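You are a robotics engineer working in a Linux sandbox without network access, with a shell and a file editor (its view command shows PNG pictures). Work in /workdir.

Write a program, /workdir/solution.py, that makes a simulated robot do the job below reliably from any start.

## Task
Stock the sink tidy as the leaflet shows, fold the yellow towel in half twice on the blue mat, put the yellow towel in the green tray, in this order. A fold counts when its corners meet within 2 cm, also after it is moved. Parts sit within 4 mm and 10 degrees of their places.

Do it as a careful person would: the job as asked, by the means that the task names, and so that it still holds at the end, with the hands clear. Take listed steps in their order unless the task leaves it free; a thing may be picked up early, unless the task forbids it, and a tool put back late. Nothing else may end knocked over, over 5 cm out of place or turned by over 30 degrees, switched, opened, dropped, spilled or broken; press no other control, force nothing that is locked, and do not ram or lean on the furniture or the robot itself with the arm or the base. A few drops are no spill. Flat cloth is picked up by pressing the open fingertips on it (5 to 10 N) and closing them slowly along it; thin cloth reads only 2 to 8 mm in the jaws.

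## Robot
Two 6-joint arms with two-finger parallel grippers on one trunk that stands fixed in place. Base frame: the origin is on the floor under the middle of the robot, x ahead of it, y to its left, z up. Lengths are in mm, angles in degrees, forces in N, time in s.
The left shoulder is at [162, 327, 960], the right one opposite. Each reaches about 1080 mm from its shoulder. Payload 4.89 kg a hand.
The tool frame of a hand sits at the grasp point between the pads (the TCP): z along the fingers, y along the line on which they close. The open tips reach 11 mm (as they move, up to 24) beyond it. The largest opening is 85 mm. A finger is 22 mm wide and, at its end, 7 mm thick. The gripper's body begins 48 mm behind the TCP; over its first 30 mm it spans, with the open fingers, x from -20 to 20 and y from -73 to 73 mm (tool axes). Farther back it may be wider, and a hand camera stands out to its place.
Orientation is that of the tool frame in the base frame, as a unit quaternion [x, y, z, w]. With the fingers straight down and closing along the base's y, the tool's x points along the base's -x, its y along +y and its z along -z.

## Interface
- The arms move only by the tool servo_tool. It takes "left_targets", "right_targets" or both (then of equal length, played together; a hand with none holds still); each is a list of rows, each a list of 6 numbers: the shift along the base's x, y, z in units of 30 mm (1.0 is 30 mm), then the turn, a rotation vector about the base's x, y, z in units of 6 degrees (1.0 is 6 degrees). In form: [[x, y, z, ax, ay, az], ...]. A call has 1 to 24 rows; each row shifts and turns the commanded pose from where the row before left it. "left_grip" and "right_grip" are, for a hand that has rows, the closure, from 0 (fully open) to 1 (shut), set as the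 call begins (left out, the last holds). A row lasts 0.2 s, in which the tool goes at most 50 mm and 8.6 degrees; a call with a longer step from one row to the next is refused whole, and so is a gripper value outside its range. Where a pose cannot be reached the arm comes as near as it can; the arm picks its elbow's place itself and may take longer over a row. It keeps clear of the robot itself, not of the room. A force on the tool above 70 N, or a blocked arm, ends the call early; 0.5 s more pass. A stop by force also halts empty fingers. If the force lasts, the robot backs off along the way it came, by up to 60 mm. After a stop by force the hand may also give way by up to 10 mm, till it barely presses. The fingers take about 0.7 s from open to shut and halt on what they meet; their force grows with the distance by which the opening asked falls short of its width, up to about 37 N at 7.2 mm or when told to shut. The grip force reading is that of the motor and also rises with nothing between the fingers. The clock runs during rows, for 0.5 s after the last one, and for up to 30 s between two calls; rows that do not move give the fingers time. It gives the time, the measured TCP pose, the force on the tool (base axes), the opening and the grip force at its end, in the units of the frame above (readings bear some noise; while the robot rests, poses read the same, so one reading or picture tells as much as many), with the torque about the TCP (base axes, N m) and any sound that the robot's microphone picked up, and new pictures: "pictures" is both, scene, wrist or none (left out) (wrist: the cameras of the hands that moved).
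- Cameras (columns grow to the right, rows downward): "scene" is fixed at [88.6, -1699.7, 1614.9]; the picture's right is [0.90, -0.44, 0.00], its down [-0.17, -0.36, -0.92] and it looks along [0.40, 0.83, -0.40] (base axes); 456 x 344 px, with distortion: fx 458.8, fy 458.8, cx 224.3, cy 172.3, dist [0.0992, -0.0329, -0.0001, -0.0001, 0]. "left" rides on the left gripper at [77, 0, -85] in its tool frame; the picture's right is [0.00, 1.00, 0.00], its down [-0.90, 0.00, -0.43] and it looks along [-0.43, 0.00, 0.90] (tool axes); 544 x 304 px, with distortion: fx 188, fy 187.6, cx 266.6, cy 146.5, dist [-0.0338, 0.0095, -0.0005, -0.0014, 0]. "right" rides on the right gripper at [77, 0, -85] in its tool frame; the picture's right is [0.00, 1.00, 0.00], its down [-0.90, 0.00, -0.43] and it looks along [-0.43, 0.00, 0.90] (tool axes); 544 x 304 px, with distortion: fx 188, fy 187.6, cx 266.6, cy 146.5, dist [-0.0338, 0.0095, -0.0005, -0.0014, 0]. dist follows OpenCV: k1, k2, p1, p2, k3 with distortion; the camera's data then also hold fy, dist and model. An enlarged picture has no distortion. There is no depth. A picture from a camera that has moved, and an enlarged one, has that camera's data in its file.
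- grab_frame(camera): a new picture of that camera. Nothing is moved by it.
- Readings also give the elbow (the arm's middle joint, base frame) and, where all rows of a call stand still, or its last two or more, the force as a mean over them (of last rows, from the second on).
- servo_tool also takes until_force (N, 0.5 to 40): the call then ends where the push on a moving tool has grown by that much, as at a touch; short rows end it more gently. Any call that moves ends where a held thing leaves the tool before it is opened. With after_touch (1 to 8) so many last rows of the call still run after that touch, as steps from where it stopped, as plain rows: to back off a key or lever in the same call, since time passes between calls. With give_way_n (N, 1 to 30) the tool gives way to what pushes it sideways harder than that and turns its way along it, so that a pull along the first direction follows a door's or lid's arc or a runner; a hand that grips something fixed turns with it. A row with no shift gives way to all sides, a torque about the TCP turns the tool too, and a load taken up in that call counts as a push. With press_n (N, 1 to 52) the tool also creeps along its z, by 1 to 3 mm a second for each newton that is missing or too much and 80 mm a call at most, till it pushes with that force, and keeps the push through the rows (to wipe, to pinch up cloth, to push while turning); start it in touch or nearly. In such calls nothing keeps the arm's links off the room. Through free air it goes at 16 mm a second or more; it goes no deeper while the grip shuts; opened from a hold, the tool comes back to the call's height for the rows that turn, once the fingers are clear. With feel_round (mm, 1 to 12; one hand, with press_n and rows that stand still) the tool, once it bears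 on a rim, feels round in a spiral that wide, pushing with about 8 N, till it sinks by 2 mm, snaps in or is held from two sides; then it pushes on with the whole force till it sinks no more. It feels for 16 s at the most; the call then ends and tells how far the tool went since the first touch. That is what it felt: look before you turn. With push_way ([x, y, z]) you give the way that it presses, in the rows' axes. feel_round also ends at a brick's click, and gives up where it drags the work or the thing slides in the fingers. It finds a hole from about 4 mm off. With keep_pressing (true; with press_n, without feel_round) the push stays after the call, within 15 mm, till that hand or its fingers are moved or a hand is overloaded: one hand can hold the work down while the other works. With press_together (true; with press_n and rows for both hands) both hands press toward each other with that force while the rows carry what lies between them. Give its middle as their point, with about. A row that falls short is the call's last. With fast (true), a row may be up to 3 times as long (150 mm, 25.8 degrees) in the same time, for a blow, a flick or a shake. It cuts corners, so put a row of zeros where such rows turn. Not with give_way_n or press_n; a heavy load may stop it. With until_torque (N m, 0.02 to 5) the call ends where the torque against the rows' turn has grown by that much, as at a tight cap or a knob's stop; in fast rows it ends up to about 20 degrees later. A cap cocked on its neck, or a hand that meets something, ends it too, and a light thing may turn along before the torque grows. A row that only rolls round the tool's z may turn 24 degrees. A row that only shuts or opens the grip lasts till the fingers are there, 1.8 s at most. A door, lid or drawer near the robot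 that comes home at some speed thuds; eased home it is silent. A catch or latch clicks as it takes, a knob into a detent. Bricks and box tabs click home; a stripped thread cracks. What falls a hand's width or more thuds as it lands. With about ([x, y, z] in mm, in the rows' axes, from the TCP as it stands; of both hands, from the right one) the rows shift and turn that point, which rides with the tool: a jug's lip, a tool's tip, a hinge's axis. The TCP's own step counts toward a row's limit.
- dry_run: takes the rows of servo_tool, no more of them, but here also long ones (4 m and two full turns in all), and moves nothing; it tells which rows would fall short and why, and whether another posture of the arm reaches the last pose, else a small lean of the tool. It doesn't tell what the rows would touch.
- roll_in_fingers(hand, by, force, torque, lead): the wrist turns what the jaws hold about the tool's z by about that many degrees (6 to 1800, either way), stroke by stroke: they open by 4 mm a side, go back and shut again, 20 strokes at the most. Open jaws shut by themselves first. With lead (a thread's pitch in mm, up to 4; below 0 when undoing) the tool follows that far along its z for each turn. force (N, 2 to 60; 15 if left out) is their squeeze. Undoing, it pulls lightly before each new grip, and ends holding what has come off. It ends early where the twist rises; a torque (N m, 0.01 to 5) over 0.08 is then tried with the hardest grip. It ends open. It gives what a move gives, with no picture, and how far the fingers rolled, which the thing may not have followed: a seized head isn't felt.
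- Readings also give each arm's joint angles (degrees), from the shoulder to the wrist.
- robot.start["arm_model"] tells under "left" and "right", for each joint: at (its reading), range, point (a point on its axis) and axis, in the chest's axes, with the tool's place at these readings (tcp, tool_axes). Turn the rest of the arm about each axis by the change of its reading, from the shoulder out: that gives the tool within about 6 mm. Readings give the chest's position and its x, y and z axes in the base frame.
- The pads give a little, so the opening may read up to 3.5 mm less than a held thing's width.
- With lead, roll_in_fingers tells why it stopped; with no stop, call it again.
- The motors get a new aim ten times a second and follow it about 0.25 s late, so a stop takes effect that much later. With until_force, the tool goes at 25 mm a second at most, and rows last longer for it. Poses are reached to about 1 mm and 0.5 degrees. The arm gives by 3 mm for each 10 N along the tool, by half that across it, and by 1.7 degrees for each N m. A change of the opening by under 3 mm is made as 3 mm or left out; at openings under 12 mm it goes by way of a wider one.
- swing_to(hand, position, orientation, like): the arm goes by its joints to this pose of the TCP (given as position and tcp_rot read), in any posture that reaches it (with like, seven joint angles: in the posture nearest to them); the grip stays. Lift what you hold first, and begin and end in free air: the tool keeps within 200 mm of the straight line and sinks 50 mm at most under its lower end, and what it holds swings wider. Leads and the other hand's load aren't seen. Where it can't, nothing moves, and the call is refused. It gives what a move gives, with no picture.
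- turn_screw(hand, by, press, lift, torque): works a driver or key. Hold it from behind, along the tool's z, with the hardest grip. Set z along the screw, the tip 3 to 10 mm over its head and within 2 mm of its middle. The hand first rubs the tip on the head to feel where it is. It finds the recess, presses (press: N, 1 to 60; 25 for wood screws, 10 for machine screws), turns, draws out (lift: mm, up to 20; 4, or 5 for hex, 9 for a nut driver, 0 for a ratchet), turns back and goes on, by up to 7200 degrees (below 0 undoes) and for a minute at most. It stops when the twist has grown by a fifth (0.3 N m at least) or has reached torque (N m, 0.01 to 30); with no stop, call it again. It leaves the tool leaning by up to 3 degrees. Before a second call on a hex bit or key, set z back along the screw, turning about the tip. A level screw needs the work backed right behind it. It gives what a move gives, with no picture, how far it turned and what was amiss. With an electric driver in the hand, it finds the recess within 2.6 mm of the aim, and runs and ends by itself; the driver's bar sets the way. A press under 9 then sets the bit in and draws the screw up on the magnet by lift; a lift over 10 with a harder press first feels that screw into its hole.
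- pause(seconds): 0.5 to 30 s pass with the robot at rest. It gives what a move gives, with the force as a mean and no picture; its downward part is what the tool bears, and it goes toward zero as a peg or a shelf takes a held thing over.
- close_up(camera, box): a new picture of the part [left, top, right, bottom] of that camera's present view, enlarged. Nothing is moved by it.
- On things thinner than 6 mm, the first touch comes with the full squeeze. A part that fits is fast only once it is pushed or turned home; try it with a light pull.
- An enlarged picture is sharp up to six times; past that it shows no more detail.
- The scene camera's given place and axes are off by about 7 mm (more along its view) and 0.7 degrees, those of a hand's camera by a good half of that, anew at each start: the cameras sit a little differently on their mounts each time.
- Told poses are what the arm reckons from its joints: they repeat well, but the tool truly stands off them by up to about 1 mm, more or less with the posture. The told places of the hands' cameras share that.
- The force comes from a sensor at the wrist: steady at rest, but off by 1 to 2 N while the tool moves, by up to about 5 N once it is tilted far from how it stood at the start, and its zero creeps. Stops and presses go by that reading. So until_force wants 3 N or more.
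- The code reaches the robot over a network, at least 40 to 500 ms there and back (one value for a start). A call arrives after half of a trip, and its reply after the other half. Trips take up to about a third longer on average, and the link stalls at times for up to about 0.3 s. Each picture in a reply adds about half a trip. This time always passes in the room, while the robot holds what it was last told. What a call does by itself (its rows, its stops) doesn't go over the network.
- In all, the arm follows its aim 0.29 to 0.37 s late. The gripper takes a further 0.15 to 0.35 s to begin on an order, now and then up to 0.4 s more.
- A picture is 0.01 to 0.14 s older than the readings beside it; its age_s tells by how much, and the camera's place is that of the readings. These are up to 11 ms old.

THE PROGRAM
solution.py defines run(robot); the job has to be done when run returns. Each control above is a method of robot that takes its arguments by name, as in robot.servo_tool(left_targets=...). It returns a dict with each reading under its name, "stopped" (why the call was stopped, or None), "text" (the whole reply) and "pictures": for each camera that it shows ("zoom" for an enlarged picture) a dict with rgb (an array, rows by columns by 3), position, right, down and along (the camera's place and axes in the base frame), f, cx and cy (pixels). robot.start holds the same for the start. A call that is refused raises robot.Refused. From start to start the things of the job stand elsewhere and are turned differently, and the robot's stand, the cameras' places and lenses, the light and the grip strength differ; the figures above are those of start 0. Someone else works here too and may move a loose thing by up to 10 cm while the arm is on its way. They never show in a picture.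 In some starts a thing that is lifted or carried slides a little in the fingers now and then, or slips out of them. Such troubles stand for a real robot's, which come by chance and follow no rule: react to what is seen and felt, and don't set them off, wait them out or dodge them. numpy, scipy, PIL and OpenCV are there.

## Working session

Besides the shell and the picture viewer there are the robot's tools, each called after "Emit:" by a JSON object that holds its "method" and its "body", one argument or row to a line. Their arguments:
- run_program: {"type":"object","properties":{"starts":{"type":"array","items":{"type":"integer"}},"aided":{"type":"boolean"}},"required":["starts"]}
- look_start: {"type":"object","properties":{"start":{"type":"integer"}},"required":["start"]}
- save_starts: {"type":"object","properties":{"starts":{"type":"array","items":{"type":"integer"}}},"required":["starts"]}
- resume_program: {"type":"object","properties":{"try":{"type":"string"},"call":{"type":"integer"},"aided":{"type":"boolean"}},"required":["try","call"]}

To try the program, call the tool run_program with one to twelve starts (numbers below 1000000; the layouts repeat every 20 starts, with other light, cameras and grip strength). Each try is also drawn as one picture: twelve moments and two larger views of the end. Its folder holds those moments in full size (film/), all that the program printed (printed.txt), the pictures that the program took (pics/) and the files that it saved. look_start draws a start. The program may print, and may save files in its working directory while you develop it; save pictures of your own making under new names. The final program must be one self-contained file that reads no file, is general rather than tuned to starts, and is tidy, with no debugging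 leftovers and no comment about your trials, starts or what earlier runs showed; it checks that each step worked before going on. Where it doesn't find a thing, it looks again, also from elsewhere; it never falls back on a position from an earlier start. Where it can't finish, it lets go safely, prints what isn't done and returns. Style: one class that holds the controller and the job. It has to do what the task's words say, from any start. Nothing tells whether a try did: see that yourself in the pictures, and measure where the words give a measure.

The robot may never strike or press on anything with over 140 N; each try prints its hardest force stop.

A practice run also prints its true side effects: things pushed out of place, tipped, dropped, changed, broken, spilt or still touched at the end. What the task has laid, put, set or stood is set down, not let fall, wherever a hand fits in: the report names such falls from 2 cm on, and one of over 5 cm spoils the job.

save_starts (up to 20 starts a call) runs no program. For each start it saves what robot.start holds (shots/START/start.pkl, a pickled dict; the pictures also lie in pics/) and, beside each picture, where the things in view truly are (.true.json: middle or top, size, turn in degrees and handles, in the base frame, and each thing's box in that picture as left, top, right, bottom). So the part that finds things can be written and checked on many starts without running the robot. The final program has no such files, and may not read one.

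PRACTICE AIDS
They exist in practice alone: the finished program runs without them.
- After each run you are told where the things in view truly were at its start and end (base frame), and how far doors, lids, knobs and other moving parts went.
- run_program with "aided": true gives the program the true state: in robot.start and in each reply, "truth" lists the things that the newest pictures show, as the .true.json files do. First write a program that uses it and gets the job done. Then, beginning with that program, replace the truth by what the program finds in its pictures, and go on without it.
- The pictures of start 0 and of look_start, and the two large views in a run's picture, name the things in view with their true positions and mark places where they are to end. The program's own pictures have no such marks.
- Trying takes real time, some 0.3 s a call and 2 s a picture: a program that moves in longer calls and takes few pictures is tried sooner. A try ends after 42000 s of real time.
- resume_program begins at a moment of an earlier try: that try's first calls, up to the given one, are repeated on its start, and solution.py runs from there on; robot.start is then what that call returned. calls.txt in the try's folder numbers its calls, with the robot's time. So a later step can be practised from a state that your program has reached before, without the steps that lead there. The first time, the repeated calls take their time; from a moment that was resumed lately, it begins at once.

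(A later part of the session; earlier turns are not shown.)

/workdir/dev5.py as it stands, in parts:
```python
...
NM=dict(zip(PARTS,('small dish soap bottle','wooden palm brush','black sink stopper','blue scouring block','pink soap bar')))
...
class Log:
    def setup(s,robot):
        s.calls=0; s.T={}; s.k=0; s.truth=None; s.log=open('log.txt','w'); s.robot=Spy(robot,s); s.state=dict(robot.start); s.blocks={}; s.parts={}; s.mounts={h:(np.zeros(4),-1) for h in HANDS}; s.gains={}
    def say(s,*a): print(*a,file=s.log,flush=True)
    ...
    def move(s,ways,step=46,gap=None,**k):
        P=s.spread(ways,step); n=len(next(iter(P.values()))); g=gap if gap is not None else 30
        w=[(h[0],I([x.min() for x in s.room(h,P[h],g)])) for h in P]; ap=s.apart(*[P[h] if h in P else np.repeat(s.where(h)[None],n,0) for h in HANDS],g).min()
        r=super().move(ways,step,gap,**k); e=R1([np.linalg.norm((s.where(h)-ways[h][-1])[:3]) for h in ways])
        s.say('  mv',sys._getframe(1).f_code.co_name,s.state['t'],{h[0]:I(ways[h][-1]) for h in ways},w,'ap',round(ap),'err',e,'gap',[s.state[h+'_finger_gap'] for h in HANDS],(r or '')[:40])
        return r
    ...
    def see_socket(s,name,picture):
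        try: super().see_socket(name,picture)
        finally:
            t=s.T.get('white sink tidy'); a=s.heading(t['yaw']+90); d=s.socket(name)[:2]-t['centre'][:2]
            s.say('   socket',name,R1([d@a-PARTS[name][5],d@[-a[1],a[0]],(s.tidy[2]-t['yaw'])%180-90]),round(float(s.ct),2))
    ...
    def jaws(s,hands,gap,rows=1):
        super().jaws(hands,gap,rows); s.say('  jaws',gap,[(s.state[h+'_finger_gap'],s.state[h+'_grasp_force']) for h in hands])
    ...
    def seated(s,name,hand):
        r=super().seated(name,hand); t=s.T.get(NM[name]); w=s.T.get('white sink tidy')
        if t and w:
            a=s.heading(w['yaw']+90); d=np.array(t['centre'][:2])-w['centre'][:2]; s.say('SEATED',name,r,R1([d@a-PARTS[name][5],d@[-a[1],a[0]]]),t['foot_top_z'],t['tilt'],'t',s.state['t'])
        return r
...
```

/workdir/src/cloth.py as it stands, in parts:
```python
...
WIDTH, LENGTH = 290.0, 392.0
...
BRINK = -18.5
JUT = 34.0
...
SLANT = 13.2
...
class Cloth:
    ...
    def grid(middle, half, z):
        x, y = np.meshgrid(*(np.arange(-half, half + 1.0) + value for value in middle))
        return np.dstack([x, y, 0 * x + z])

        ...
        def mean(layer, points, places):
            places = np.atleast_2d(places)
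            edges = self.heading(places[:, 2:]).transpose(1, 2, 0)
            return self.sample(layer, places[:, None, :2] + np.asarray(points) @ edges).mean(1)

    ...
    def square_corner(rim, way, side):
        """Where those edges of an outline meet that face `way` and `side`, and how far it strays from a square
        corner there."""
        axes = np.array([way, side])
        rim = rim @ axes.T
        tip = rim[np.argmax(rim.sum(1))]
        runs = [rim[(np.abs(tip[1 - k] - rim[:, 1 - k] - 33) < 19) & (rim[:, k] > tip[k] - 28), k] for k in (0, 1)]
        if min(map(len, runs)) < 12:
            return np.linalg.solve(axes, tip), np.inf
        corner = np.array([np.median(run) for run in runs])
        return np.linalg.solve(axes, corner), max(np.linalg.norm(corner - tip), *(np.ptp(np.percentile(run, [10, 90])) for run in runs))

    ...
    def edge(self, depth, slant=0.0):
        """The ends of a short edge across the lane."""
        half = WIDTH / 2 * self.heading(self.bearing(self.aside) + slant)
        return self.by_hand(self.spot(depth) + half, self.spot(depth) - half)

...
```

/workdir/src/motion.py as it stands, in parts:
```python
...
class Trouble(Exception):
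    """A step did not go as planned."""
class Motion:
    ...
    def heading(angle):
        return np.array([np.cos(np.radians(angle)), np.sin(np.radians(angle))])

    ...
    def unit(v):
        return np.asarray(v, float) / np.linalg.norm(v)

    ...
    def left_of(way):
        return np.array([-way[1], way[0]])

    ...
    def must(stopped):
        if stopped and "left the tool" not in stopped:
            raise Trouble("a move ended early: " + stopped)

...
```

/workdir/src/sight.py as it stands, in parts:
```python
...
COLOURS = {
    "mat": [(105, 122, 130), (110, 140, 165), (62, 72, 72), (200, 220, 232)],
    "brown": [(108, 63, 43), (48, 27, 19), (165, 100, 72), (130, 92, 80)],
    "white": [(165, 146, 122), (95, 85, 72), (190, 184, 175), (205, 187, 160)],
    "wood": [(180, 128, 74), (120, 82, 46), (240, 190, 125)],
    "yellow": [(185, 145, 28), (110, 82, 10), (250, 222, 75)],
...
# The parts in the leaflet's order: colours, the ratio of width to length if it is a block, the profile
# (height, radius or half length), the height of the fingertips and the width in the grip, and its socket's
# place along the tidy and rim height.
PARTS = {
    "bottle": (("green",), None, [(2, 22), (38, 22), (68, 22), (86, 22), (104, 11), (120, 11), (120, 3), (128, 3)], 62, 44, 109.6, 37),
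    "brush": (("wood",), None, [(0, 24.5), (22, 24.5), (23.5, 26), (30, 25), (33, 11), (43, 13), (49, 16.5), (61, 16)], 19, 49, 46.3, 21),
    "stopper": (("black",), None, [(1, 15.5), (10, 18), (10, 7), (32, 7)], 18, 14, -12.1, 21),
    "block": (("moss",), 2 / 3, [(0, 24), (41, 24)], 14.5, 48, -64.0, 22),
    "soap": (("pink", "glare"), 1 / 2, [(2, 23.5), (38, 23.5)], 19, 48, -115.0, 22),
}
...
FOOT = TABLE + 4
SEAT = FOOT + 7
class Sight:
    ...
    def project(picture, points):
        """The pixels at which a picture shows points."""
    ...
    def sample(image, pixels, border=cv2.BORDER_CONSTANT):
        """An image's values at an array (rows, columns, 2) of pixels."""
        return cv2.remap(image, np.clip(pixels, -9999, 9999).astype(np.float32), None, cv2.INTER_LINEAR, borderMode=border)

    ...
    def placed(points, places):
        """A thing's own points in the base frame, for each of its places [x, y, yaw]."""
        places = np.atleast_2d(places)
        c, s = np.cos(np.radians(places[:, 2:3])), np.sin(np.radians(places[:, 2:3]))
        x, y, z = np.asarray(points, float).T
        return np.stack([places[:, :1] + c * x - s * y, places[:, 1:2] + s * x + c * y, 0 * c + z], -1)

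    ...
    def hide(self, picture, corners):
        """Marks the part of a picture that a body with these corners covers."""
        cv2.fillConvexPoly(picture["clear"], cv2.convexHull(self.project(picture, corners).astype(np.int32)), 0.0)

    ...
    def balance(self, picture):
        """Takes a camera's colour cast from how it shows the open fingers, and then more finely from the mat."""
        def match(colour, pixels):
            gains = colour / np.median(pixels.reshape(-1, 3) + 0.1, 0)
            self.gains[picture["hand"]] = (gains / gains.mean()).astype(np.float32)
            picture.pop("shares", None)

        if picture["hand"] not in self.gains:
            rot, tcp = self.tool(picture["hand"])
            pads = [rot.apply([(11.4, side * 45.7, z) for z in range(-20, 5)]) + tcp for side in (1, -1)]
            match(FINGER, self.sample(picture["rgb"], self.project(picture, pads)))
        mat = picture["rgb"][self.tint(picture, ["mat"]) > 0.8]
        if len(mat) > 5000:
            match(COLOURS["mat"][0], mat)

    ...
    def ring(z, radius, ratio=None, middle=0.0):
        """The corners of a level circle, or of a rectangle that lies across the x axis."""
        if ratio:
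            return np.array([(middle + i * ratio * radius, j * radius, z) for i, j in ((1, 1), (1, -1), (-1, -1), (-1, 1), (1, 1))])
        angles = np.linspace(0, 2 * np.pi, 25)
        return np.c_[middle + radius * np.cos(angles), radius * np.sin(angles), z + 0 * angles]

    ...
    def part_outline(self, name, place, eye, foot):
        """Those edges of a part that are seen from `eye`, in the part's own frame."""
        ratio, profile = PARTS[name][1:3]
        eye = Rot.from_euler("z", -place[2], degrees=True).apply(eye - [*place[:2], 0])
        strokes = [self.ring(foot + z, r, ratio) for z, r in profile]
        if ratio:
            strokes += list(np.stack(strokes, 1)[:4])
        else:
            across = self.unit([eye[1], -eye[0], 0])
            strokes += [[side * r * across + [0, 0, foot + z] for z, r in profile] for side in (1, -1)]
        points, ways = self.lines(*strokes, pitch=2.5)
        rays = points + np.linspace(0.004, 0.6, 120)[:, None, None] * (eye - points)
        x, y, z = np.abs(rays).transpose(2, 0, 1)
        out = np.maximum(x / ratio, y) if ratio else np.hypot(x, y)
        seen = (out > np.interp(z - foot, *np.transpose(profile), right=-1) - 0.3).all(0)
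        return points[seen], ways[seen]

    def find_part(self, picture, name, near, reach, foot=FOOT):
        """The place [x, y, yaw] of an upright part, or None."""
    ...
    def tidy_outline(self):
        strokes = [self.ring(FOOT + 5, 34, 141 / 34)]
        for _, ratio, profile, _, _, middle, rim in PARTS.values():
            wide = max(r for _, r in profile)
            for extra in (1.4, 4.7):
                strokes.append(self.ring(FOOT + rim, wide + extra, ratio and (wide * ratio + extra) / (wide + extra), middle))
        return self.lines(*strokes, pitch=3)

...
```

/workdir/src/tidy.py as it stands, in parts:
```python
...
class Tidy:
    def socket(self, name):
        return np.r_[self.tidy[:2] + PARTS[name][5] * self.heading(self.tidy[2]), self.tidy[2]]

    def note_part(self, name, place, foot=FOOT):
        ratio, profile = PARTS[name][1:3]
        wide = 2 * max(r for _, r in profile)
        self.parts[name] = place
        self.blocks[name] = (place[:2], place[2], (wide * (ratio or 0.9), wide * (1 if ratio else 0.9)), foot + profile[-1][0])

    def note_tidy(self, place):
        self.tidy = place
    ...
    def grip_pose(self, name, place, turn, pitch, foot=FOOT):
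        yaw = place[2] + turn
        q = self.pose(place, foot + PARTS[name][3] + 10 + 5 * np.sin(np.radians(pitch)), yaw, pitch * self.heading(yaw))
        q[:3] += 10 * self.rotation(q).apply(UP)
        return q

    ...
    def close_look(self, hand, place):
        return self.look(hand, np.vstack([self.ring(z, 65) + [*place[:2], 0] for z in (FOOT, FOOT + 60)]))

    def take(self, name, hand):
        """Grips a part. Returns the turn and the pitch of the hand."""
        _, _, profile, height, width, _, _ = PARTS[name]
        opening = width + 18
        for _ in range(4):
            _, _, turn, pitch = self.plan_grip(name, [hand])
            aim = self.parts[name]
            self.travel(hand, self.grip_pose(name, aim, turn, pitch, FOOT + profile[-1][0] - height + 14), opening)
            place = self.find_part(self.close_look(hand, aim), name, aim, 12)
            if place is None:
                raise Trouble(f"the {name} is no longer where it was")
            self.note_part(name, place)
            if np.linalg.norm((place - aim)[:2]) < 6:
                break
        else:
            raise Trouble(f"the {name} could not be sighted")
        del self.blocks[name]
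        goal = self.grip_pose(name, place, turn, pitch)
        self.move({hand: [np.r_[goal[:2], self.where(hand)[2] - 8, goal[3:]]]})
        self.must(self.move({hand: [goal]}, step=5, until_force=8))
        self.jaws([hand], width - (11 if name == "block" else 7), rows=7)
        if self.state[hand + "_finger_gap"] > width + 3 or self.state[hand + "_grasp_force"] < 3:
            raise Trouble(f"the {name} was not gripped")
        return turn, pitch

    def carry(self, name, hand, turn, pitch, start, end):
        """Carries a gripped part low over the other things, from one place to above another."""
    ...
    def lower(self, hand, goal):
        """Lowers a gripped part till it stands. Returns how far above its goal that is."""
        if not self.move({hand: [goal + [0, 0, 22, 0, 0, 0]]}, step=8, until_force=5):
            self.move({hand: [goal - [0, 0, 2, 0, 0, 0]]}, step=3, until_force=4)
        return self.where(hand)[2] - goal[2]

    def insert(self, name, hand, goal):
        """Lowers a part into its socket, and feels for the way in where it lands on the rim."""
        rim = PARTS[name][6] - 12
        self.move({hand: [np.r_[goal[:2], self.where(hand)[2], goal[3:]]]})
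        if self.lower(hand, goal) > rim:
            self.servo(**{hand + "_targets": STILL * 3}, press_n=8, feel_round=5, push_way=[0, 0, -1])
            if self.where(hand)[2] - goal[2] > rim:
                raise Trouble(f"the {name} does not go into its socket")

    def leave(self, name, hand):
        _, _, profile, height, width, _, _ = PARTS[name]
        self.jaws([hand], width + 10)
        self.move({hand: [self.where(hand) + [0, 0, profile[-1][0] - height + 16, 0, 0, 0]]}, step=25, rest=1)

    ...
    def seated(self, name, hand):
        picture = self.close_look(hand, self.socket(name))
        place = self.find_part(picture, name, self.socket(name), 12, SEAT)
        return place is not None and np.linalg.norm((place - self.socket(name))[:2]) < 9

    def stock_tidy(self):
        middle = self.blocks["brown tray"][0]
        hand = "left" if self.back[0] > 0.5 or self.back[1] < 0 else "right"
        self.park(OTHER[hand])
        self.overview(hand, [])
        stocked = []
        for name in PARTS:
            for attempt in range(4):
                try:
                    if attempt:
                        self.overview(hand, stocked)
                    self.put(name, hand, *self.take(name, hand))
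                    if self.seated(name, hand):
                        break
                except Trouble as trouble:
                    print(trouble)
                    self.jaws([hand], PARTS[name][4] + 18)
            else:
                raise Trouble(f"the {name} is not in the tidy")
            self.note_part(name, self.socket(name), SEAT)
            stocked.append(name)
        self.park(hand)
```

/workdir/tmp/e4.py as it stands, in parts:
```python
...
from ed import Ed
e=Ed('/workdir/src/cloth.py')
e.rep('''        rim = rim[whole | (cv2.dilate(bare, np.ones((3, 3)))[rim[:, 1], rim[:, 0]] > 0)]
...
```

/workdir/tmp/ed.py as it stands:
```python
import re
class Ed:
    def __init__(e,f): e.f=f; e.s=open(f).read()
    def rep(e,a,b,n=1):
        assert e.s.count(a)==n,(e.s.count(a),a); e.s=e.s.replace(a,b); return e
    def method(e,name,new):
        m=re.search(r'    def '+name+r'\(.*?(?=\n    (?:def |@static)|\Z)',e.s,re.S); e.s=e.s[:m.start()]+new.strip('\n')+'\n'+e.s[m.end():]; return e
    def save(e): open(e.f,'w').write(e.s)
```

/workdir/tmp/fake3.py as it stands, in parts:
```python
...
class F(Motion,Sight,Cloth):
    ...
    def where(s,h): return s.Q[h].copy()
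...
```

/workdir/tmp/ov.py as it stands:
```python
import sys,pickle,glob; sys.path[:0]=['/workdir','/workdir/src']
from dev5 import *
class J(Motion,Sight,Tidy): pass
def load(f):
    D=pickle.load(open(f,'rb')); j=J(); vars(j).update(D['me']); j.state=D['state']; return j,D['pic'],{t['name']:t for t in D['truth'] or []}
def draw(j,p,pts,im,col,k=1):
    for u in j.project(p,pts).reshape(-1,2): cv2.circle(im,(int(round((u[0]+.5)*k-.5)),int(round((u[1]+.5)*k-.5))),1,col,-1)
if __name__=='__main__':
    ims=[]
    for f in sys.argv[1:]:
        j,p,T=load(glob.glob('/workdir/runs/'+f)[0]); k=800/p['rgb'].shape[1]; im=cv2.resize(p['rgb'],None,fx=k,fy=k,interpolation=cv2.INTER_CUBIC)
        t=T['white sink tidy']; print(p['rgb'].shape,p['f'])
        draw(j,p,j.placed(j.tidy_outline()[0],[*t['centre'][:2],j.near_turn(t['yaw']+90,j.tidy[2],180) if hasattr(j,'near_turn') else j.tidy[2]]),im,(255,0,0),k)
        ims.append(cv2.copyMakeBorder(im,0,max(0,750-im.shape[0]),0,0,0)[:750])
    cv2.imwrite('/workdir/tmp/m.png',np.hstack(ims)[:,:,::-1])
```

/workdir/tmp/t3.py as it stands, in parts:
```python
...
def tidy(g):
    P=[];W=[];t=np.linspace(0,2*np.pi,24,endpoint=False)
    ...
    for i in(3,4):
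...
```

View /workdir/tmp/m.png

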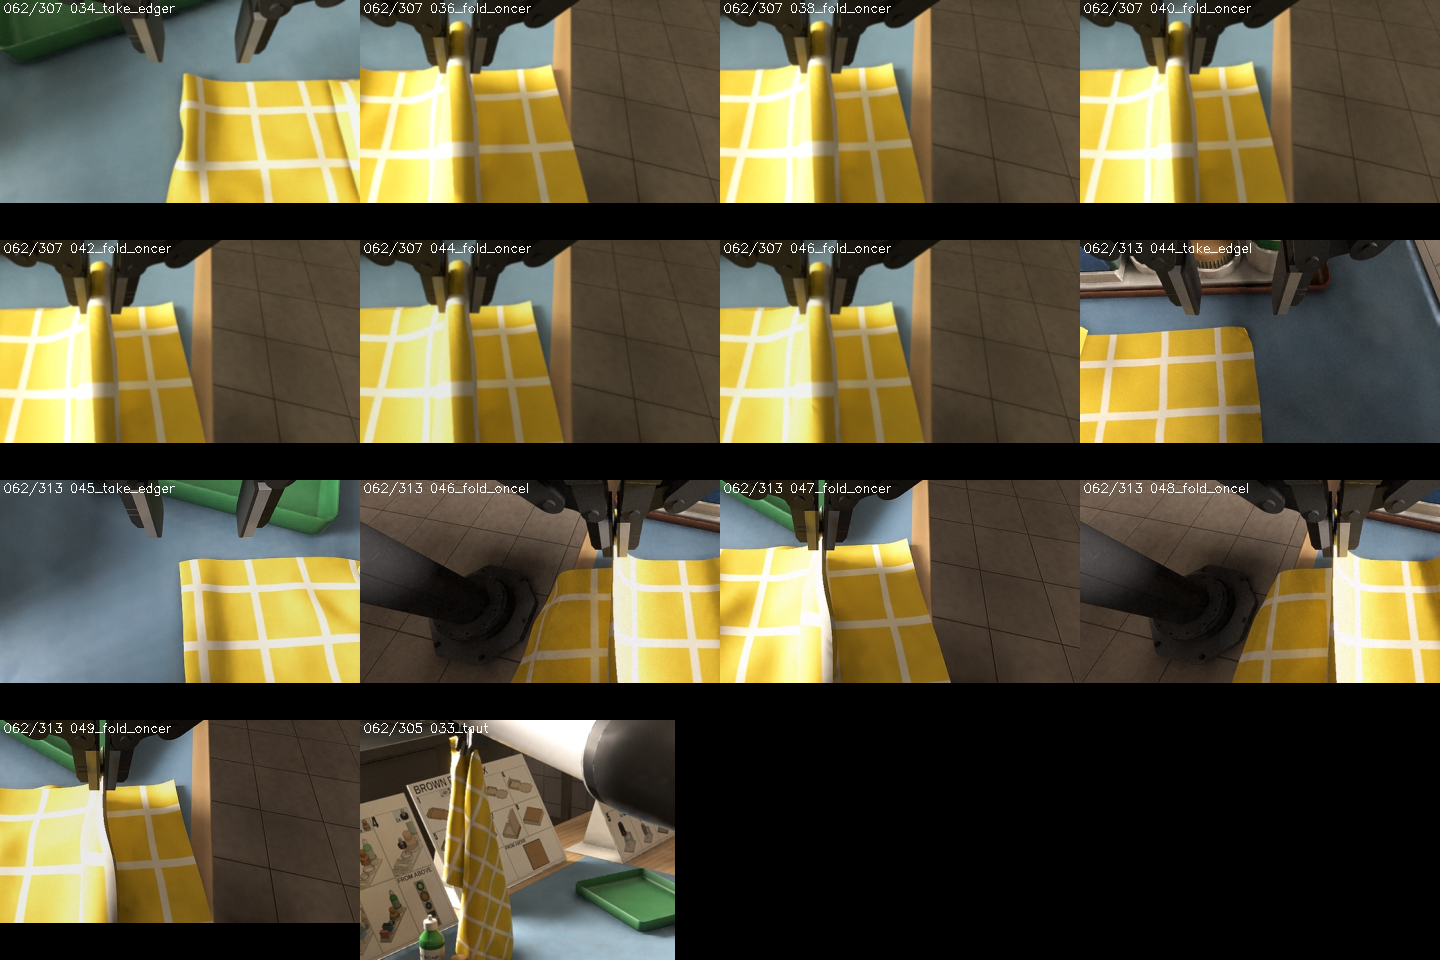

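```bash
cd /workdir && cp src/cloth.py tmp/cloth_N1.py && cp src/tidy.py tmp/tidy_N1.py && cp src/sight.py tmp/sight_N1.py && cat > tmp/e1.py <<'E'
from ed import Ed
e=Ed('/workdir/src/sight.py')
e.rep('''(height, radius or half length), the height of the fingertips and the width in the grip, and its socket's
# place along the tidy and rim height.''','''(height, radius or half length), the height of the fingertips and the width in the grip, its socket's
# place along the tidy and rim height, and by how much rounded edges make the socket seem too near.''')
e.rep('62, 44, 109.6, 37),','62, 44, 109.6, 37, 0.8),').rep('19, 49, 46.3, 21),','19, 49, 46.3, 21, 0.4),').rep('18, 14, -12.1, 21),','18, 14, -12.1, 21, 0.6),')
e.rep('[(0, 24), (41, 24)], 14.5, 48, -64.0, 22),','[(0, 24), (34, 24), (42, 24)], 14.5, 48, -64.0, 22, 2.1),').rep('19, 48, -115.0, 22),','19, 48, -115.0, 22, 1.2),')
e.rep('for _, ratio, profile, _, _, middle, rim in PARTS.values():','for _, ratio, profile, _, _, middle, rim, _ in PARTS.values():')
e.rep('''        def match(colour, pixels):
            gains = colour / np.median(pixels.reshape(-1, 3) + 0.1, 0)
            self.gains[picture["hand"]] = (gains / gains.mean()).astype(np.float32)''','''        def match(colour, pixels, most):
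            gains = colour / np.median(pixels.reshape(-1, 3) + 0.1, 0)
            self.gains[picture["hand"]] = np.clip(gains / gains.mean(), 1 - most, 1 + most).astype(np.float32)''')
e.rep('self.project(picture, pads)))','self.project(picture, pads)), 0.035)').rep('match(COLOURS["mat"][0], mat)','match(COLOURS["mat"][0], mat, 0.08)')
e.save()
E
cd tmp && python3 e1.py && cat > st.py <<'E'
from ov import *
import re
R={}
for d in sum((sorted(glob.glob(f'/workdir/runs/{g}_start*')) for g in sys.argv[1:]),[]):
    pic=None
    for l in open(d+'/log.txt'):
        m=re.match(r' pic (\w+)',l)
        if m: pic=m[1]
        m=re.match(r'SEATED (\w+)',l)
        if m:
            j,p,T=load(f'{d}/{pic}.pkl'); n=m[1]; t=T.get(NM[n]); p.pop('shares',None)
            j.find_part(p,n,j.socket(n),12,SEAT); e=(j.pl-j.socket(n)); a=j.heading(j.tidy[2])
            R.setdefault(n,[]).append((t and t['tilt'],round(float(j.merit),2),round(float(e[:2]@a),1),round(float(e[:2]@j.left_of(a)),1),round(float(e[2])),d[-3:]))
for n,v in R.items():
    ok=np.array([x[1:5] for x in v if x[0]==0]); print(n,len(ok),'min',ok.min(0),'max',ok.max(0),'mean',ok.mean(0).round(1),[x for x in v if x[0]!=0],[x for x in v if x[0]==0 and abs(x[2])>3])
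E
python3 st.py 036 062
```

```text
bottle 21 min [ 0.78 -0.9  -1.    0.  ] max [1.12 0.8  0.8  0.  ] mean [ 1.  -0.1  0.   0. ] [] []
brush 19 min [ 1.26 -3.4  -3.8   0.  ] max [1.52 2.7  1.2  0.  ] mean [ 1.4 -0.5  0.   0. ] [(21, 1.36, -4.3, 1.2, 0, '207'), (21, 1.03, 11.0, -12.2, 0, '306'), (22, 1.09, -4.7, -7.4, 0, '306')] [(0, 1.48, -3.4, 0.5, 0, '202'), (0, 1.5, -3.2, 0.1, 0, '313')]
stopper 21 min [ 1.51 -0.2  -0.6   0.  ] max [1.94 1.   1.2  0.  ] mean [ 1.8  0.4 -0.   0. ] [] []
block 15 min [ 1.37 -3.3  -4.   -1.  ] max [1.71 4.2  6.   1.  ] mean [ 1.6  0.5  0.7 -0.1] [(28, 0.79, -8.1, -1.9, 0, '216'), (27, 0.83, -8.6, -2.0, 0, '300'), (117, 0.49, -4.7, 1.3, 0, '300'), (14, 1.3, 4.9, 2.8, -1, '305'), (27, 0.92, -8.8, -1.9, 0, '306'), (27, 0.79, -11.5, -2.5, 1, '311'), (63, 0.88, -8.6, -2.0, 1, '311'), (27, 0.94, -9.9, -1.0, 0, '313'), (90, 1.25, -8.4, -0.2, 1, '313')] [(0, 1.55, 4.1, -0.5, 0, '200'), (0, 1.63, -3.3, -4.0, 0, '202'), (0, 1.71, 4.2, -0.1, 0, '207'), (0, 1.56, 3.4, 0.7, 0, '315')]
soap 18 min [ 1.12  2.8  -3.7  -1.  ] max [1.72 4.1  2.1  1.  ] mean [ 1.5  3.6 -1.3  0.1] [] [(0, 1.6, 4.1, -0.9, 0, '200'), (0, 1.6, 4.0, -3.5, 0, '201'), (0, 1.57, 3.3, 2.1, 0, '202'), (0, 1.46, 3.6, -3.7, 0, '204'), (0, 1.12, 3.9, -2.1, 1, '205'), (0, 1.54, 4.1, -1.5, -1, '207'), (0, 1.5, 4.0, -1.5, 0, '215'), (0, 1.65, 3.3, -1.2, 0, '303'), (0, 1.39, 3.9, -0.9, 0, '305'), (0, 1.32, 4.1, -2.7, 0, '306'), (0, 1.59, 3.8, -0.2, 0, '307'), (0, 1.51, 3.7, -3.3, 1, '311'), (0, 1.48, 4.1, -1.8, 0, '316'), (0, 1.41, 3.1, -2.2, 0, '318')]
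```

```bash
cd /workdir/tmp && cat > e2.py <<'E'
from ed import Ed
e=Ed('/workdir/src/sight.py')
e.rep('''        seen = (out > np.interp(z - foot, *np.transpose(profile), right=-1) - 0.3).all(0)
        return points[seen], ways[seen]''','''        seen = (out > np.interp(z - foot, *np.transpose(profile), right=-1) - 0.3).all(0)
        if foot == SEAT:
            seen &= ~((z < FOOT + PARTS[name][6]) & (out > max(r for _, r in profile) + 1)).any(0)
        return points[seen], ways[seen]''')
e.save()
E
python3 e2.py; python3 st.py 036 062 | cut -c1-900
```

```text
bottle 21 min [ 0.81 -1.3  -1.    0.  ] max [1.15 0.7  0.9  0.  ] mean [ 1.  -0.2  0.1  0. ] [] []
brush 19 min [ 1.24 -4.   -3.9   0.  ] max [1.54 2.   1.   0.  ] mean [ 1.4 -1.6 -0.1  0. ] [(21, 1.37, -4.2, 1.1, 0, '207'), (21, 1.05, 11.0, -12.2, 0, '306'), (22, 1.09, -4.9, -7.5, 0, '306')] [(0, 1.52, -3.4, 0.6, 0, '202'), (0, 1.45, -4.0, 1.0, 0, '215'), (0, 1.39, -3.2, 0.1, 0, '216'), (0, 1.45, -4.0, -0.5, 0, '218'), (0, 1.43, -3.7, -0.5, 0, '303'), (0, 1.53, -3.3, 0.1, 0, '313')]
stopper 21 min [ 1.49 -1.1  -0.6   0.  ] max [1.77 2.1  1.1  0.  ] mean [ 1.6 -0.1 -0.   0. ] [] []
block 15 min [ 1.48 -4.3  -4.   -1.  ] max [1.86 0.2  5.8  1.  ] mean [ 1.7 -1.2  0.5 -0.1] [(28, 0.94, -8.1, -1.9, 0, '216'), (27, 0.98, -8.6, -2.0, 0, '300'), (117, 0.61, -6.1, 1.5, 0, '300'), (14, 1.45, 4.7, 2.7, 0, '305'), (27, 1.09, -8.8, -1.7, 0, '306'), (27, 0.88, -8.7, 0.5, 0, '311'), (63, 1.04, -8.5, -2.0, 1, '311'), (27, 1.14, -9.9, -1.0, 0, '313'), (90, 1.29, -8.5, -0.1, 1, '313')] [(0, 1.79, -3.5, -4.0, 0, '202'), (0, 1.79, -4.3, 3.0, -1, '218')]
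soap 18 min [ 1.11 -0.9  -3.4  -1.  ] max [1.72 4.4  2.1  1.  ] mean [ 1.5  1.5 -0.7  0.1] [] [(0, 1.56, 4.2, 0.7, 0, '201'), (0, 1.52, 4.1, 0.3, 0, '204'), (0, 1.49, 4.4, -1.5, 1, '215'), (0, 1.38, 4.4, 1.1, 1, '315'), (0, 1.3, 3.4, -2.1, 0, '318')]
```

```bash
cd /workdir/tmp && cat > e3.py <<'E'
from ed import Ed
e=Ed('/workdir/src/tidy.py')
e.rep('''        self.parts[name] = place
''','''        self.parts[name] = place
        if name not in self.homes or abs((place - self.tidy)[:2] @ self.heading(self.tidy[2] + 90)) > 55:
            self.homes[name] = place
''')
e.rep('_, _, profile, height, width, _, _ = PARTS[name]','profile, height, width = PARTS[name][2:5]',2)
e.rep('''        goal = self.grip_pose(name, place, turn, pitch)
        self.move({hand: [np.r_[goal[:2], self.where(hand)[2] - 8, goal[3:]]]})
        self.must(self.move({hand: [goal]}, step=5, until_force=8))
        self.jaws([hand], width - (11 if name == "block" else 7), rows=7)
        if self.state[hand + "_finger_gap"] > width + 3 or self.state[hand + "_grasp_force"] < 3:
            raise Trouble(f"the {name} was not gripped")
        return turn, pitch
''','''        self.grip(name, hand, self.grip_pose(name, place, turn, pitch))
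        return turn, pitch

    def grip(self, name, hand, goal):
        width = PARTS[name][4]
        self.move({hand: [np.r_[goal[:2], self.where(hand)[2] - 8, goal[3:]]]}, gap=width + 18)
        self.must(self.move({hand: [goal]}, step=5, until_force=8))
        self.jaws([hand], width - (12 if name == "block" else 7), rows=7)
        if self.state[hand + "_finger_gap"] > width + 3 or self.state[hand + "_grasp_force"] < 3:
            raise Trouble(f"the {name} was not gripped")
''')
e.method('insert','''
    def insert(self, name, hand, goal):
        """Lowers a part into its socket. Where it lands on the rim, it is lifted and tried a little to each side."""
        rim, lead = PARTS[name][6:]
        axes, lift = np.array([self.heading(goal[3]), self.heading(goal[3] + 90)]), 0
        for shift in ((0, 0), (2, 0), (-2, 0), (0, 2), (0, -2), (4, 0), (-4, 0), (2, 3), (2, -3), (-2, 3), (-2, -3)):
            aim, now = goal + [*np.add(shift, (lead, 0)) @ axes, 0, 0, 0, 0], self.where(hand) + [0, 0, lift, 0, 0, 0]
            self.move({hand: [now] * (lift > 0) + [np.r_[aim[:2], now[2], aim[3:]]]})
            if self.lower(hand, aim) < rim - 12:
                return
            lift = 7
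        raise Trouble(f"the {name} does not go into its socket")
''')
e.method('put','''
    def put_back(self, name, hand, turn, pitch):
        """Stands the gripped part where it stood before."""
        self.carry(name, hand, turn, pitch, self.socket(name), self.homes[name])
        self.lower(hand, self.grip_pose(name, self.homes[name], turn, pitch, TABLE))
        self.leave(name, hand)

    def put(self, name, hand, turn, pitch):
        """Sets the gripped part into its socket, or back where it stood if that fails."""
        held = self.state[hand + "_finger_gap"]
        self.carry(name, hand, turn, pitch, self.parts[name], self.socket(name))
        if self.state[hand + "_finger_gap"] < held - 3 or self.state[hand + "_grasp_force"] < 2:
            raise Trouble(f"the {name} slipped out of the fingers")
        try:
            picture = self.close_look(hand, self.socket(name))
            foot = FOOT + self.where(hand)[2] - self.grip_pose(name, self.tidy, turn, pitch)[2]
            body = np.vstack([self.ring(foot + z, r + 2, PARTS[name][1]) for z, r in PARTS[name][2]])
            self.hide(picture, self.placed(body, self.socket(name))[0])
            self.see_socket(name, picture)
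            self.insert(name, hand, self.grip_pose(name, self.socket(name), turn, pitch, SEAT))
        except Trouble:
            self.put_back(name, hand, turn, pitch)
            raise
        self.leave(name, hand)
        if not self.seated(name, hand):
            self.grip(name, hand, self.grip_pose(name, self.socket(name), turn, pitch, SEAT + 3))
            self.put_back(name, hand, turn, pitch)
            raise Trouble(f"the {name} sat askew")
''')
e.rep('np.linalg.norm((place - self.socket(name))[:2]) < 9','np.linalg.norm((place - self.socket(name))[:2]) < 6.8')
e.rep('''        middle = self.blocks["brown tray"][0]
        hand =''','''        hand =''')
e.rep('''                    if self.seated(name, hand):
                        break
''','''                    break
''').rep('for attempt in range(4):','for attempt in range(5):')
e.save()
e=Ed('/workdir/dev5.py'); e.rep('s.parts={};','s.parts={}; s.homes={};').save()
E
python3 e3.py; cat fake3.py
```

```text
# kinematic check of the cloth pipeline
import sys; sys.path[:0]=['/workdir','/workdir/src']
from cloth import *
import pickle,os
LAY=pickle.load(open('/workdir/tmp/layouts.pkl','rb'))
I=lambda a: np.round(a).astype(int).tolist()
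class F(Motion,Sight,Cloth):
    def __init__(s,n,var=0):
        L=s.L=LAY[n]; s.var=var; short=n in(3,6,18); t=L['white sink tidy']; c=np.array(t['centre'][:2]); side=-s.heading(t['yaw']); g=L['linen tray']
        s.C=np.array(L['yellow towel']['own_corners'])
        s.back=np.array([0,1.]) if short else np.array([1.,0]); s.aside=np.array([-s.back[1],s.back[0]]); s.origin=np.array([715,-230.]) if short else np.array([620,L['yellow towel']['centre'][1]+13])
        s.blocks={'brown tray':(c+side*50,t['yaw'],(190,330),752),'tidy':(c,t['yaw'],(64,282),766),'soap':(c-s.heading(t['yaw']+90)*88,t['yaw'],(48,80),793),'brush':(c+s.heading(t['yaw']+90)*46,t['yaw'],(47,47),812),'bottle':(c+s.heading(t['yaw']+90)*110,t['yaw'],(46,46),880),'green tray':(np.array(g['top'][:2]),g['yaw']+90,(272,207),768)}
        for k,(d,h) in enumerate(((425,60),(450,120),(480,190),(510,270))): s.blocks[k]=(s.origin+s.back*(d+150),s.bearing(s.back),(300,1200),TABLE+h)
        s.Q={h:s.pose((430,470*SIDE[h]),1090) for h in HANDS}; s.state={h+k:v for h in HANDS for k,v in (('_finger_gap',3),('_grasp_force',30),('_ft_force',[0,0,0]),('_wrist_torque',[0,0,0]))}; s.bad=[]; s.t=0; s.nc=0; s.no=0; s.all=[]
    def where(s,h): return s.Q[h].copy()
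    def servo(s,**k):
        s.t+=0.8+0.2*max(len(v) for v in k.values() if isinstance(v,list))
        for h in HANDS:
            if h+'_targets' in k:
                r=np.sum(k[h+'_targets'],0); s.Q[h]=s.Q[h]+[*(r[:3]*30+TIP*np.radians(6)*np.array([-r[4],r[3],0])),0,-r[4]*6,r[3]*6]
                s.state[h+'_ft_force']=[0,0,10*('press_n' in k)]
        return {'stopped':None}
    def move(s,ways,step=46,gap=None,rest=0,until_force=None,**k):
        if until_force: ways={h:[s.Q[h]+(w[0]-s.Q[h])*.55] for h,w in ways.items()}
        P=s.spread(ways,step); n=len(next(iter(P.values()))); g=gap if gap is not None else 4 if sys._getframe(2).f_code.co_name=='glide' else 30; s.t+=0.2*(n+rest)+0.6
        w=[(h[0],I([x.min() for x in s.room(h,P[h],g)])) for h in P]; ap=s.apart(*[P[h] if h in P else np.repeat(s.where(h)[None],n,0) for h in HANDS],g).min()
        f=sys._getframe(1); who=[]
        while f.f_code.co_name!='fold_towel': who.append(f.f_code.co_name); f=f.f_back
        why=[]
        for h in P:
            B,R,_=s.arm(h,P[h],g); keep=s.blocks
            for k in keep:
                s.blocks={k:keep[k]}; d=(s.distance(B[:,:-10])-R[:-10]).min(0)
                if d.min()<3: why.append((h[0],k,int(d.argmin())))
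            s.blocks=keep
        rec=('/'.join(who[::-1][-3:]),{h[0]:I(ways[h][-1]) for h in ways},[x[1] for x in w],round(ap),why); s.all.append(rec)
        if (min(min(x[1]) for x in w)<3 and not(who[0]=='scoop' and not why and w[0][1][1]>3)) or ap<5: s.bad.append(rec)
        for h in ways: s.Q[h]=np.array(ways[h][-1]); s.state[h+'_ft_force']=[0,0,0]
    def look(s,*a,**k): return None
    def calibrate(s,h): pass
    variant=dict(turn=-45,nest=3,depth=20,short=0,sag=45,drag=45)
    def snap(s,*a): return (0,0),1
    def lies_at(s,*a): return False
    def look_down(s,*a): return None
    def find_corners(s,p,m,half):
        b=s.bearing(s.back); return [(1.7,np.r_[s.C[1,:2],b+161,b+249])]
    def tips_of(s,*a): return [(s.C[0,:2],s.bearing(s.back)+4,60)] 
    def shove(s,hand,point,shift):
        super().shove(hand,point,shift); c,n=s.heading(-13); s.P=(s.P-point)@np.array([[c,n],[-n,c]])+point+shift; s.P+=s.back*(-52-s.depth(s.P[0]))

    def find_outline(s,hand,m,reach,whole=0):
        f=sys._getframe(2); who=f.f_code.co_name; s.no+=1
        box=lambda lo,hi,r,l: np.array([s.spot(*p) for p in ((lo,r),(lo,l),(hi,l),(hi,r))])
        if who=='flatten':
            s.nc+=1; s.P=box(0,225,-145,145) if s.nc>1 or not s.var else box(0,225,-145,115)
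            if s.nc==2: s.P=box(70,300,-145,145)
        elif who=='jut_out' and f.f_locals['_']==0 if who=='jut_out' and isinstance(f.f_locals.get('_'),int) else False:
            c,n=s.heading(SLANT); s.P=np.array([s.spot(*p) for p in np.array([(0,-145),(0,145*(f.f_locals['side']>0)),(200,145*(f.f_locals['side']>0)),(200,-145)])@np.array([[c,n],[-n,c]])+[-19.5,0]])
        elif who!='jut_out': s.P=box(0,200,0,140)
        r=s.lines(s.P[[0,1,2,3,0]],pitch=1)[0]
        if who=='jut_out': s.clear=getattr(s,'clear',[])+[round(s.distance(np.c_[r,np.full(len(r),742)]).min())]
        return r

    pass

    def find_end(s,hand,near,*a): return near,0

    def find_tip(s,hand,near,way,reach=40,chord=22):
        if chord==30: return s.tips_of()[0]
        d,a,f=[(110,-80,60),(160,-90,95),(70,-50,20),(150,-55,130)][s.var]
        return (s.spot(d,a),s.bearing(s.back)+f,90) if reach in(82,25) else (near,0,90)
    def find_tray(s,hand): s.look_over(hand,s.blocks['green tray'][0],280)
if __name__=='__main__':
  for a in sys.argv[1:]:
    n,var=map(int,(a+':0').split(':')[:2]); d=F(n,var); d.fold_towel()
    strip=np.array([[*d.spot(x,y),0] for x in range(0,301,25) for y in (-145,145)])
    if 1: print(a,'lane',I(d.spot(140)),'free',round(d.distance(strip).min()),'t',round(d.t),d.clear,round(d.plan_carry('right',-1)[0]))
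    for b in (d.all if a.endswith(':v') else d.bad): print('    ',*b)
```

```bash
cd /workdir/tmp && cat > tt2.py <<'E'
from ov import *
from cloth import *
class K(Motion,Sight,Cloth):
    def look_down(s,hand,m,r): return s.P[hand]
ims=[]
for r,i in (('306',1),('311',1),('313',1),('307',3)):
    F=sorted(glob.glob(f'/workdir/runs/062_start{r}/*fold_once?.pkl')); a,b=F[2*i:2*i+2]
    j,p,T=load(a); k=K(); vars(k).update(vars(j)); k.P={'left':p,'right':load(b)[1]}
    depth=BRINK-JUT+WIDTH/2*k.heading(SLANT)[1]; tail=k.edge(depth,SLANT); mid=sum(tail.values())/2; col=[]
    for h in HANDS:
        m=(2*tail[h]+mid)/3; im=k.sample(k.P[h]['rgb'],k.project(k.P[h],k.grid(m,120,742))).copy(); im[k.sample(k.P[h]['clear'],k.project(k.P[h],k.grid(m,120,742)))<.9]//=2
        for n,rim in enumerate(k.find_outlines(h,m,120)[:2]):
            q=np.round(rim-m+120).astype(int); im[q[:,1],q[:,0]]=(255,0,0) if n==0 else (0,0,255)
        col.append(cv2.resize(im,None,fx=1.5,fy=1.5))
    ims.append(np.vstack(col))
cv2.imwrite('m.png',np.hstack(ims)[:,:,::-1])
E
python3 tt2.py
```

```text
(no output)
```

View /workdir/tmp/m.png

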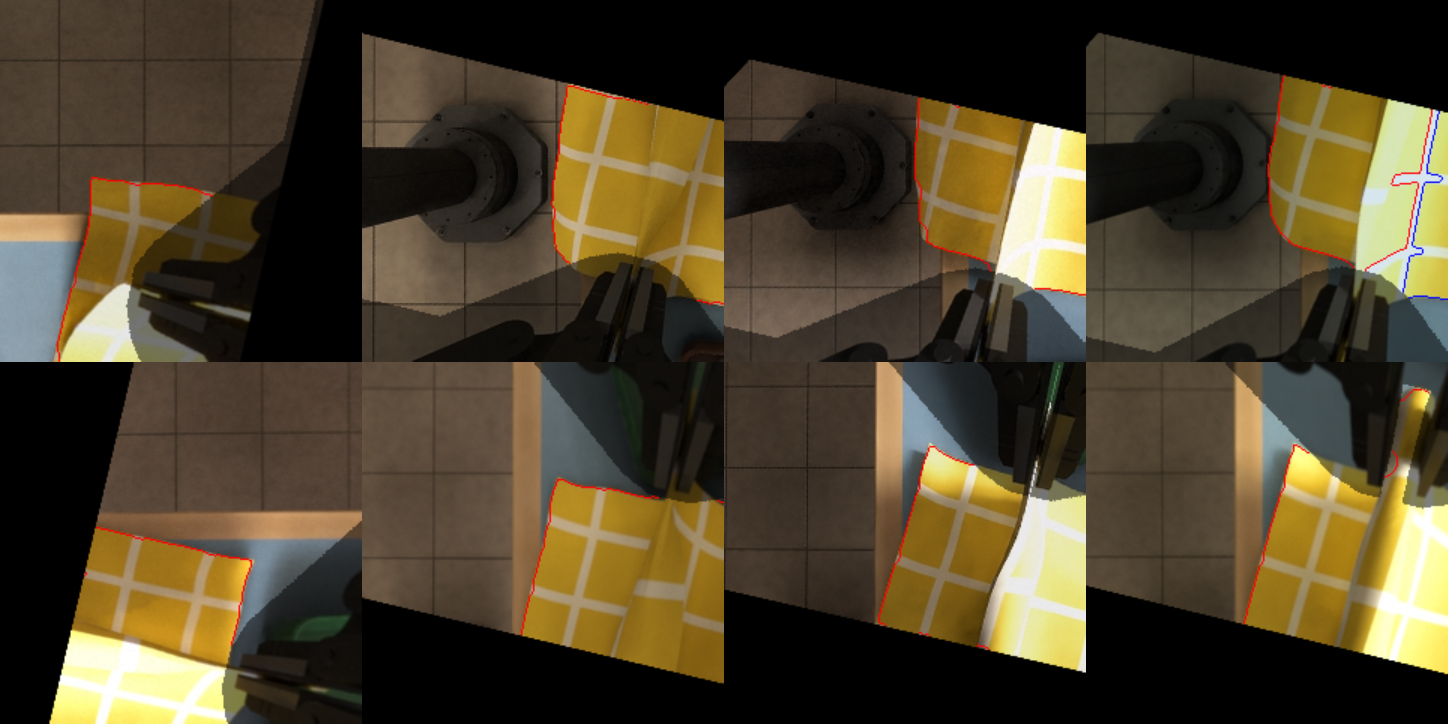

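```bash
cd /workdir/tmp && cat > e5.py <<'E'
from ed import Ed
e=Ed('/workdir/src/cloth.py')
e.method('sight_tail','''
    def sight_tail(self, tail, way):
        """The ends of the towel's lower edge that is to lie at `tail`, from what of it is not over the brink, and
        the flaw of its inner corner."""
        outer, inner = sorted(HANDS, key=lambda hand: self.depth(tail[hand]))
        along = self.unit(tail[outer] - tail[inner])
        rim = self.find_outlines(inner, tail[inner] + 45 * along, 115)[0]
        corner, flaw = self.square_corner(rim, way, -along)
        rim = np.vstack([rim, self.find_outlines(outer, tail[outer] - 80 * along, 105)[0]])
        ahead, run = np.array([way, along]) @ (rim[self.depth(rim) > BRINK - 18] - corner).T
        hem = (run > 100) & (run < WIDTH - 30) & (np.abs(ahead) < 5 + run / 8)
        slope = np.median(ahead[hem] / run[hem]) if hem.sum() > 20 else 0
        return {inner: corner, outer: corner + WIDTH * (along + slope * way)}, flaw
''')
e.rep('''        axes = np.array([way, side])
        rim = rim @ axes.T
''','''        if not len(rim):
            return np.zeros(2), np.inf
        axes = np.array([way, side])
        rim = rim @ axes.T
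''')
e.rep('''        rim = self.find_outlines(hand, near, reach + 60)[0]
        corner, flaw = self.square_corner(rim, way, side) if len(rim) else (near, np.inf)
''','''        corner, flaw = self.square_corner(self.find_outlines(hand, near, reach + 60)[0], way, side)
''')
e.rep('''            more = 0.65 * ahead[outer] + 0.35 * ahead[inner] if flaw < 12 + 3 * attempt else 0''','''            more = 0.6 * ahead[outer] + 0.4 * ahead[inner] if flaw < 16 + 3 * attempt else 0''')
e.save()
E
python3 e5.py; python3 tt.py
```

```text
300 [[-84, 137], [-17, -145]] 1.6 [31, 31] [[-35, 142, -61], [-17, -145, 3]]
300 [[-47, 144], [15, -139]] 1.9 [-6, -2] [[-45, 149, -24], [16, -139, 4]]
302 [[-83, 137], [-17, -145]] 2.0 [31, 31] [[-47, 143, -52], [-14, -144, 0]]
302 [[-52, 142], [18, -140]] 1.6 [0, -4] [[-47, 148, -10], [18, -140, 1]]
303 [[-84, 137], [-18, -146]] 2.1 [32, 32] [[-39, 144, -55], [-17, -144, 6]]
303 [[-49, 141], [17, -141]] 1.5 [-3, -3] [[-46, 148, -13], [19, -139, 7]]
306 [[-83, 136], [-16, -146]] 3.7 [30, 30] [[-40, 143, -55], [-17, -143, 4]]
306 [[-48, 142], [16, -141]] 1.5 [-4, -2] [[-48, 148, -16], [16, -138, 6]]
307 [[-41, 132], [-1, -156]] 5.3 [-9, 17] [[-54, 124, -47], [4, -158, 6]]
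307 [[-55, 123], [20, -157]] inf [7, -3] [[-51, 127, -26], [22, -154, 7]]
307 [[-55, 122], [19, -158]] inf [7, -2] [[-51, 126, -27], [22, -156, 7]]
307 [[-55, 122], [20, -158]] inf [7, -3] [[-51, 127, -25], [22, -156, 7]]
307 [[-56, 121], [22, -158]] inf [8, -4] [[-51, 126, -24], [23, -156, 7]]
307 [[-55, 122], [20, -158]] inf [7, -3] [[-51, 126, -25], [22, -156, 7]]
311 [[-82, 140], [-16, -143]] 3.2 [29, 29] [[-41, 143, -57], [-16, -144, 0]]
311 [[-46, 147], [13, -137]] 2.8 [-8, -1] [[-44, 147, -23], [14, -138, 2]]
313 [[-42, 130], [4, -157]] 5.6 [-8, 13] [[-49, 123, -45], [8, -159, 8]]
313 [[-49, 129], [17, -154]] 5.3 [-1, 0] [[-46, 127, -31], [21, -155, 8]]
315 [[-85, 142], [-19, -140]] 9.2 [31, 31] [[-44, 149, -56], [-20, -132, 0]]
315 [[-46, 149], [13, -135]] 10.0 [-8, -1] [[-48, 153, -19], [11, -128, 0]]
316 [[-86, 132], [-20, -151]] 2.4 [35, 35] [[-44, 136, -58], [-17, -150, 4]]
316 [[-50, 139], [18, -143]] 1.7 [-2, -4] [[-48, 146, -5], [21, -143, 6]]
318 [[-84, 136], [-17, -147]] 2.2 [31, 31] [[-36, 139, -58], [-15, -146, 7]]
318 [[-47, 143], [16, -140]] 2.7 [-6, -2] [[-44, 147, -18], [18, -140, 9]]
```

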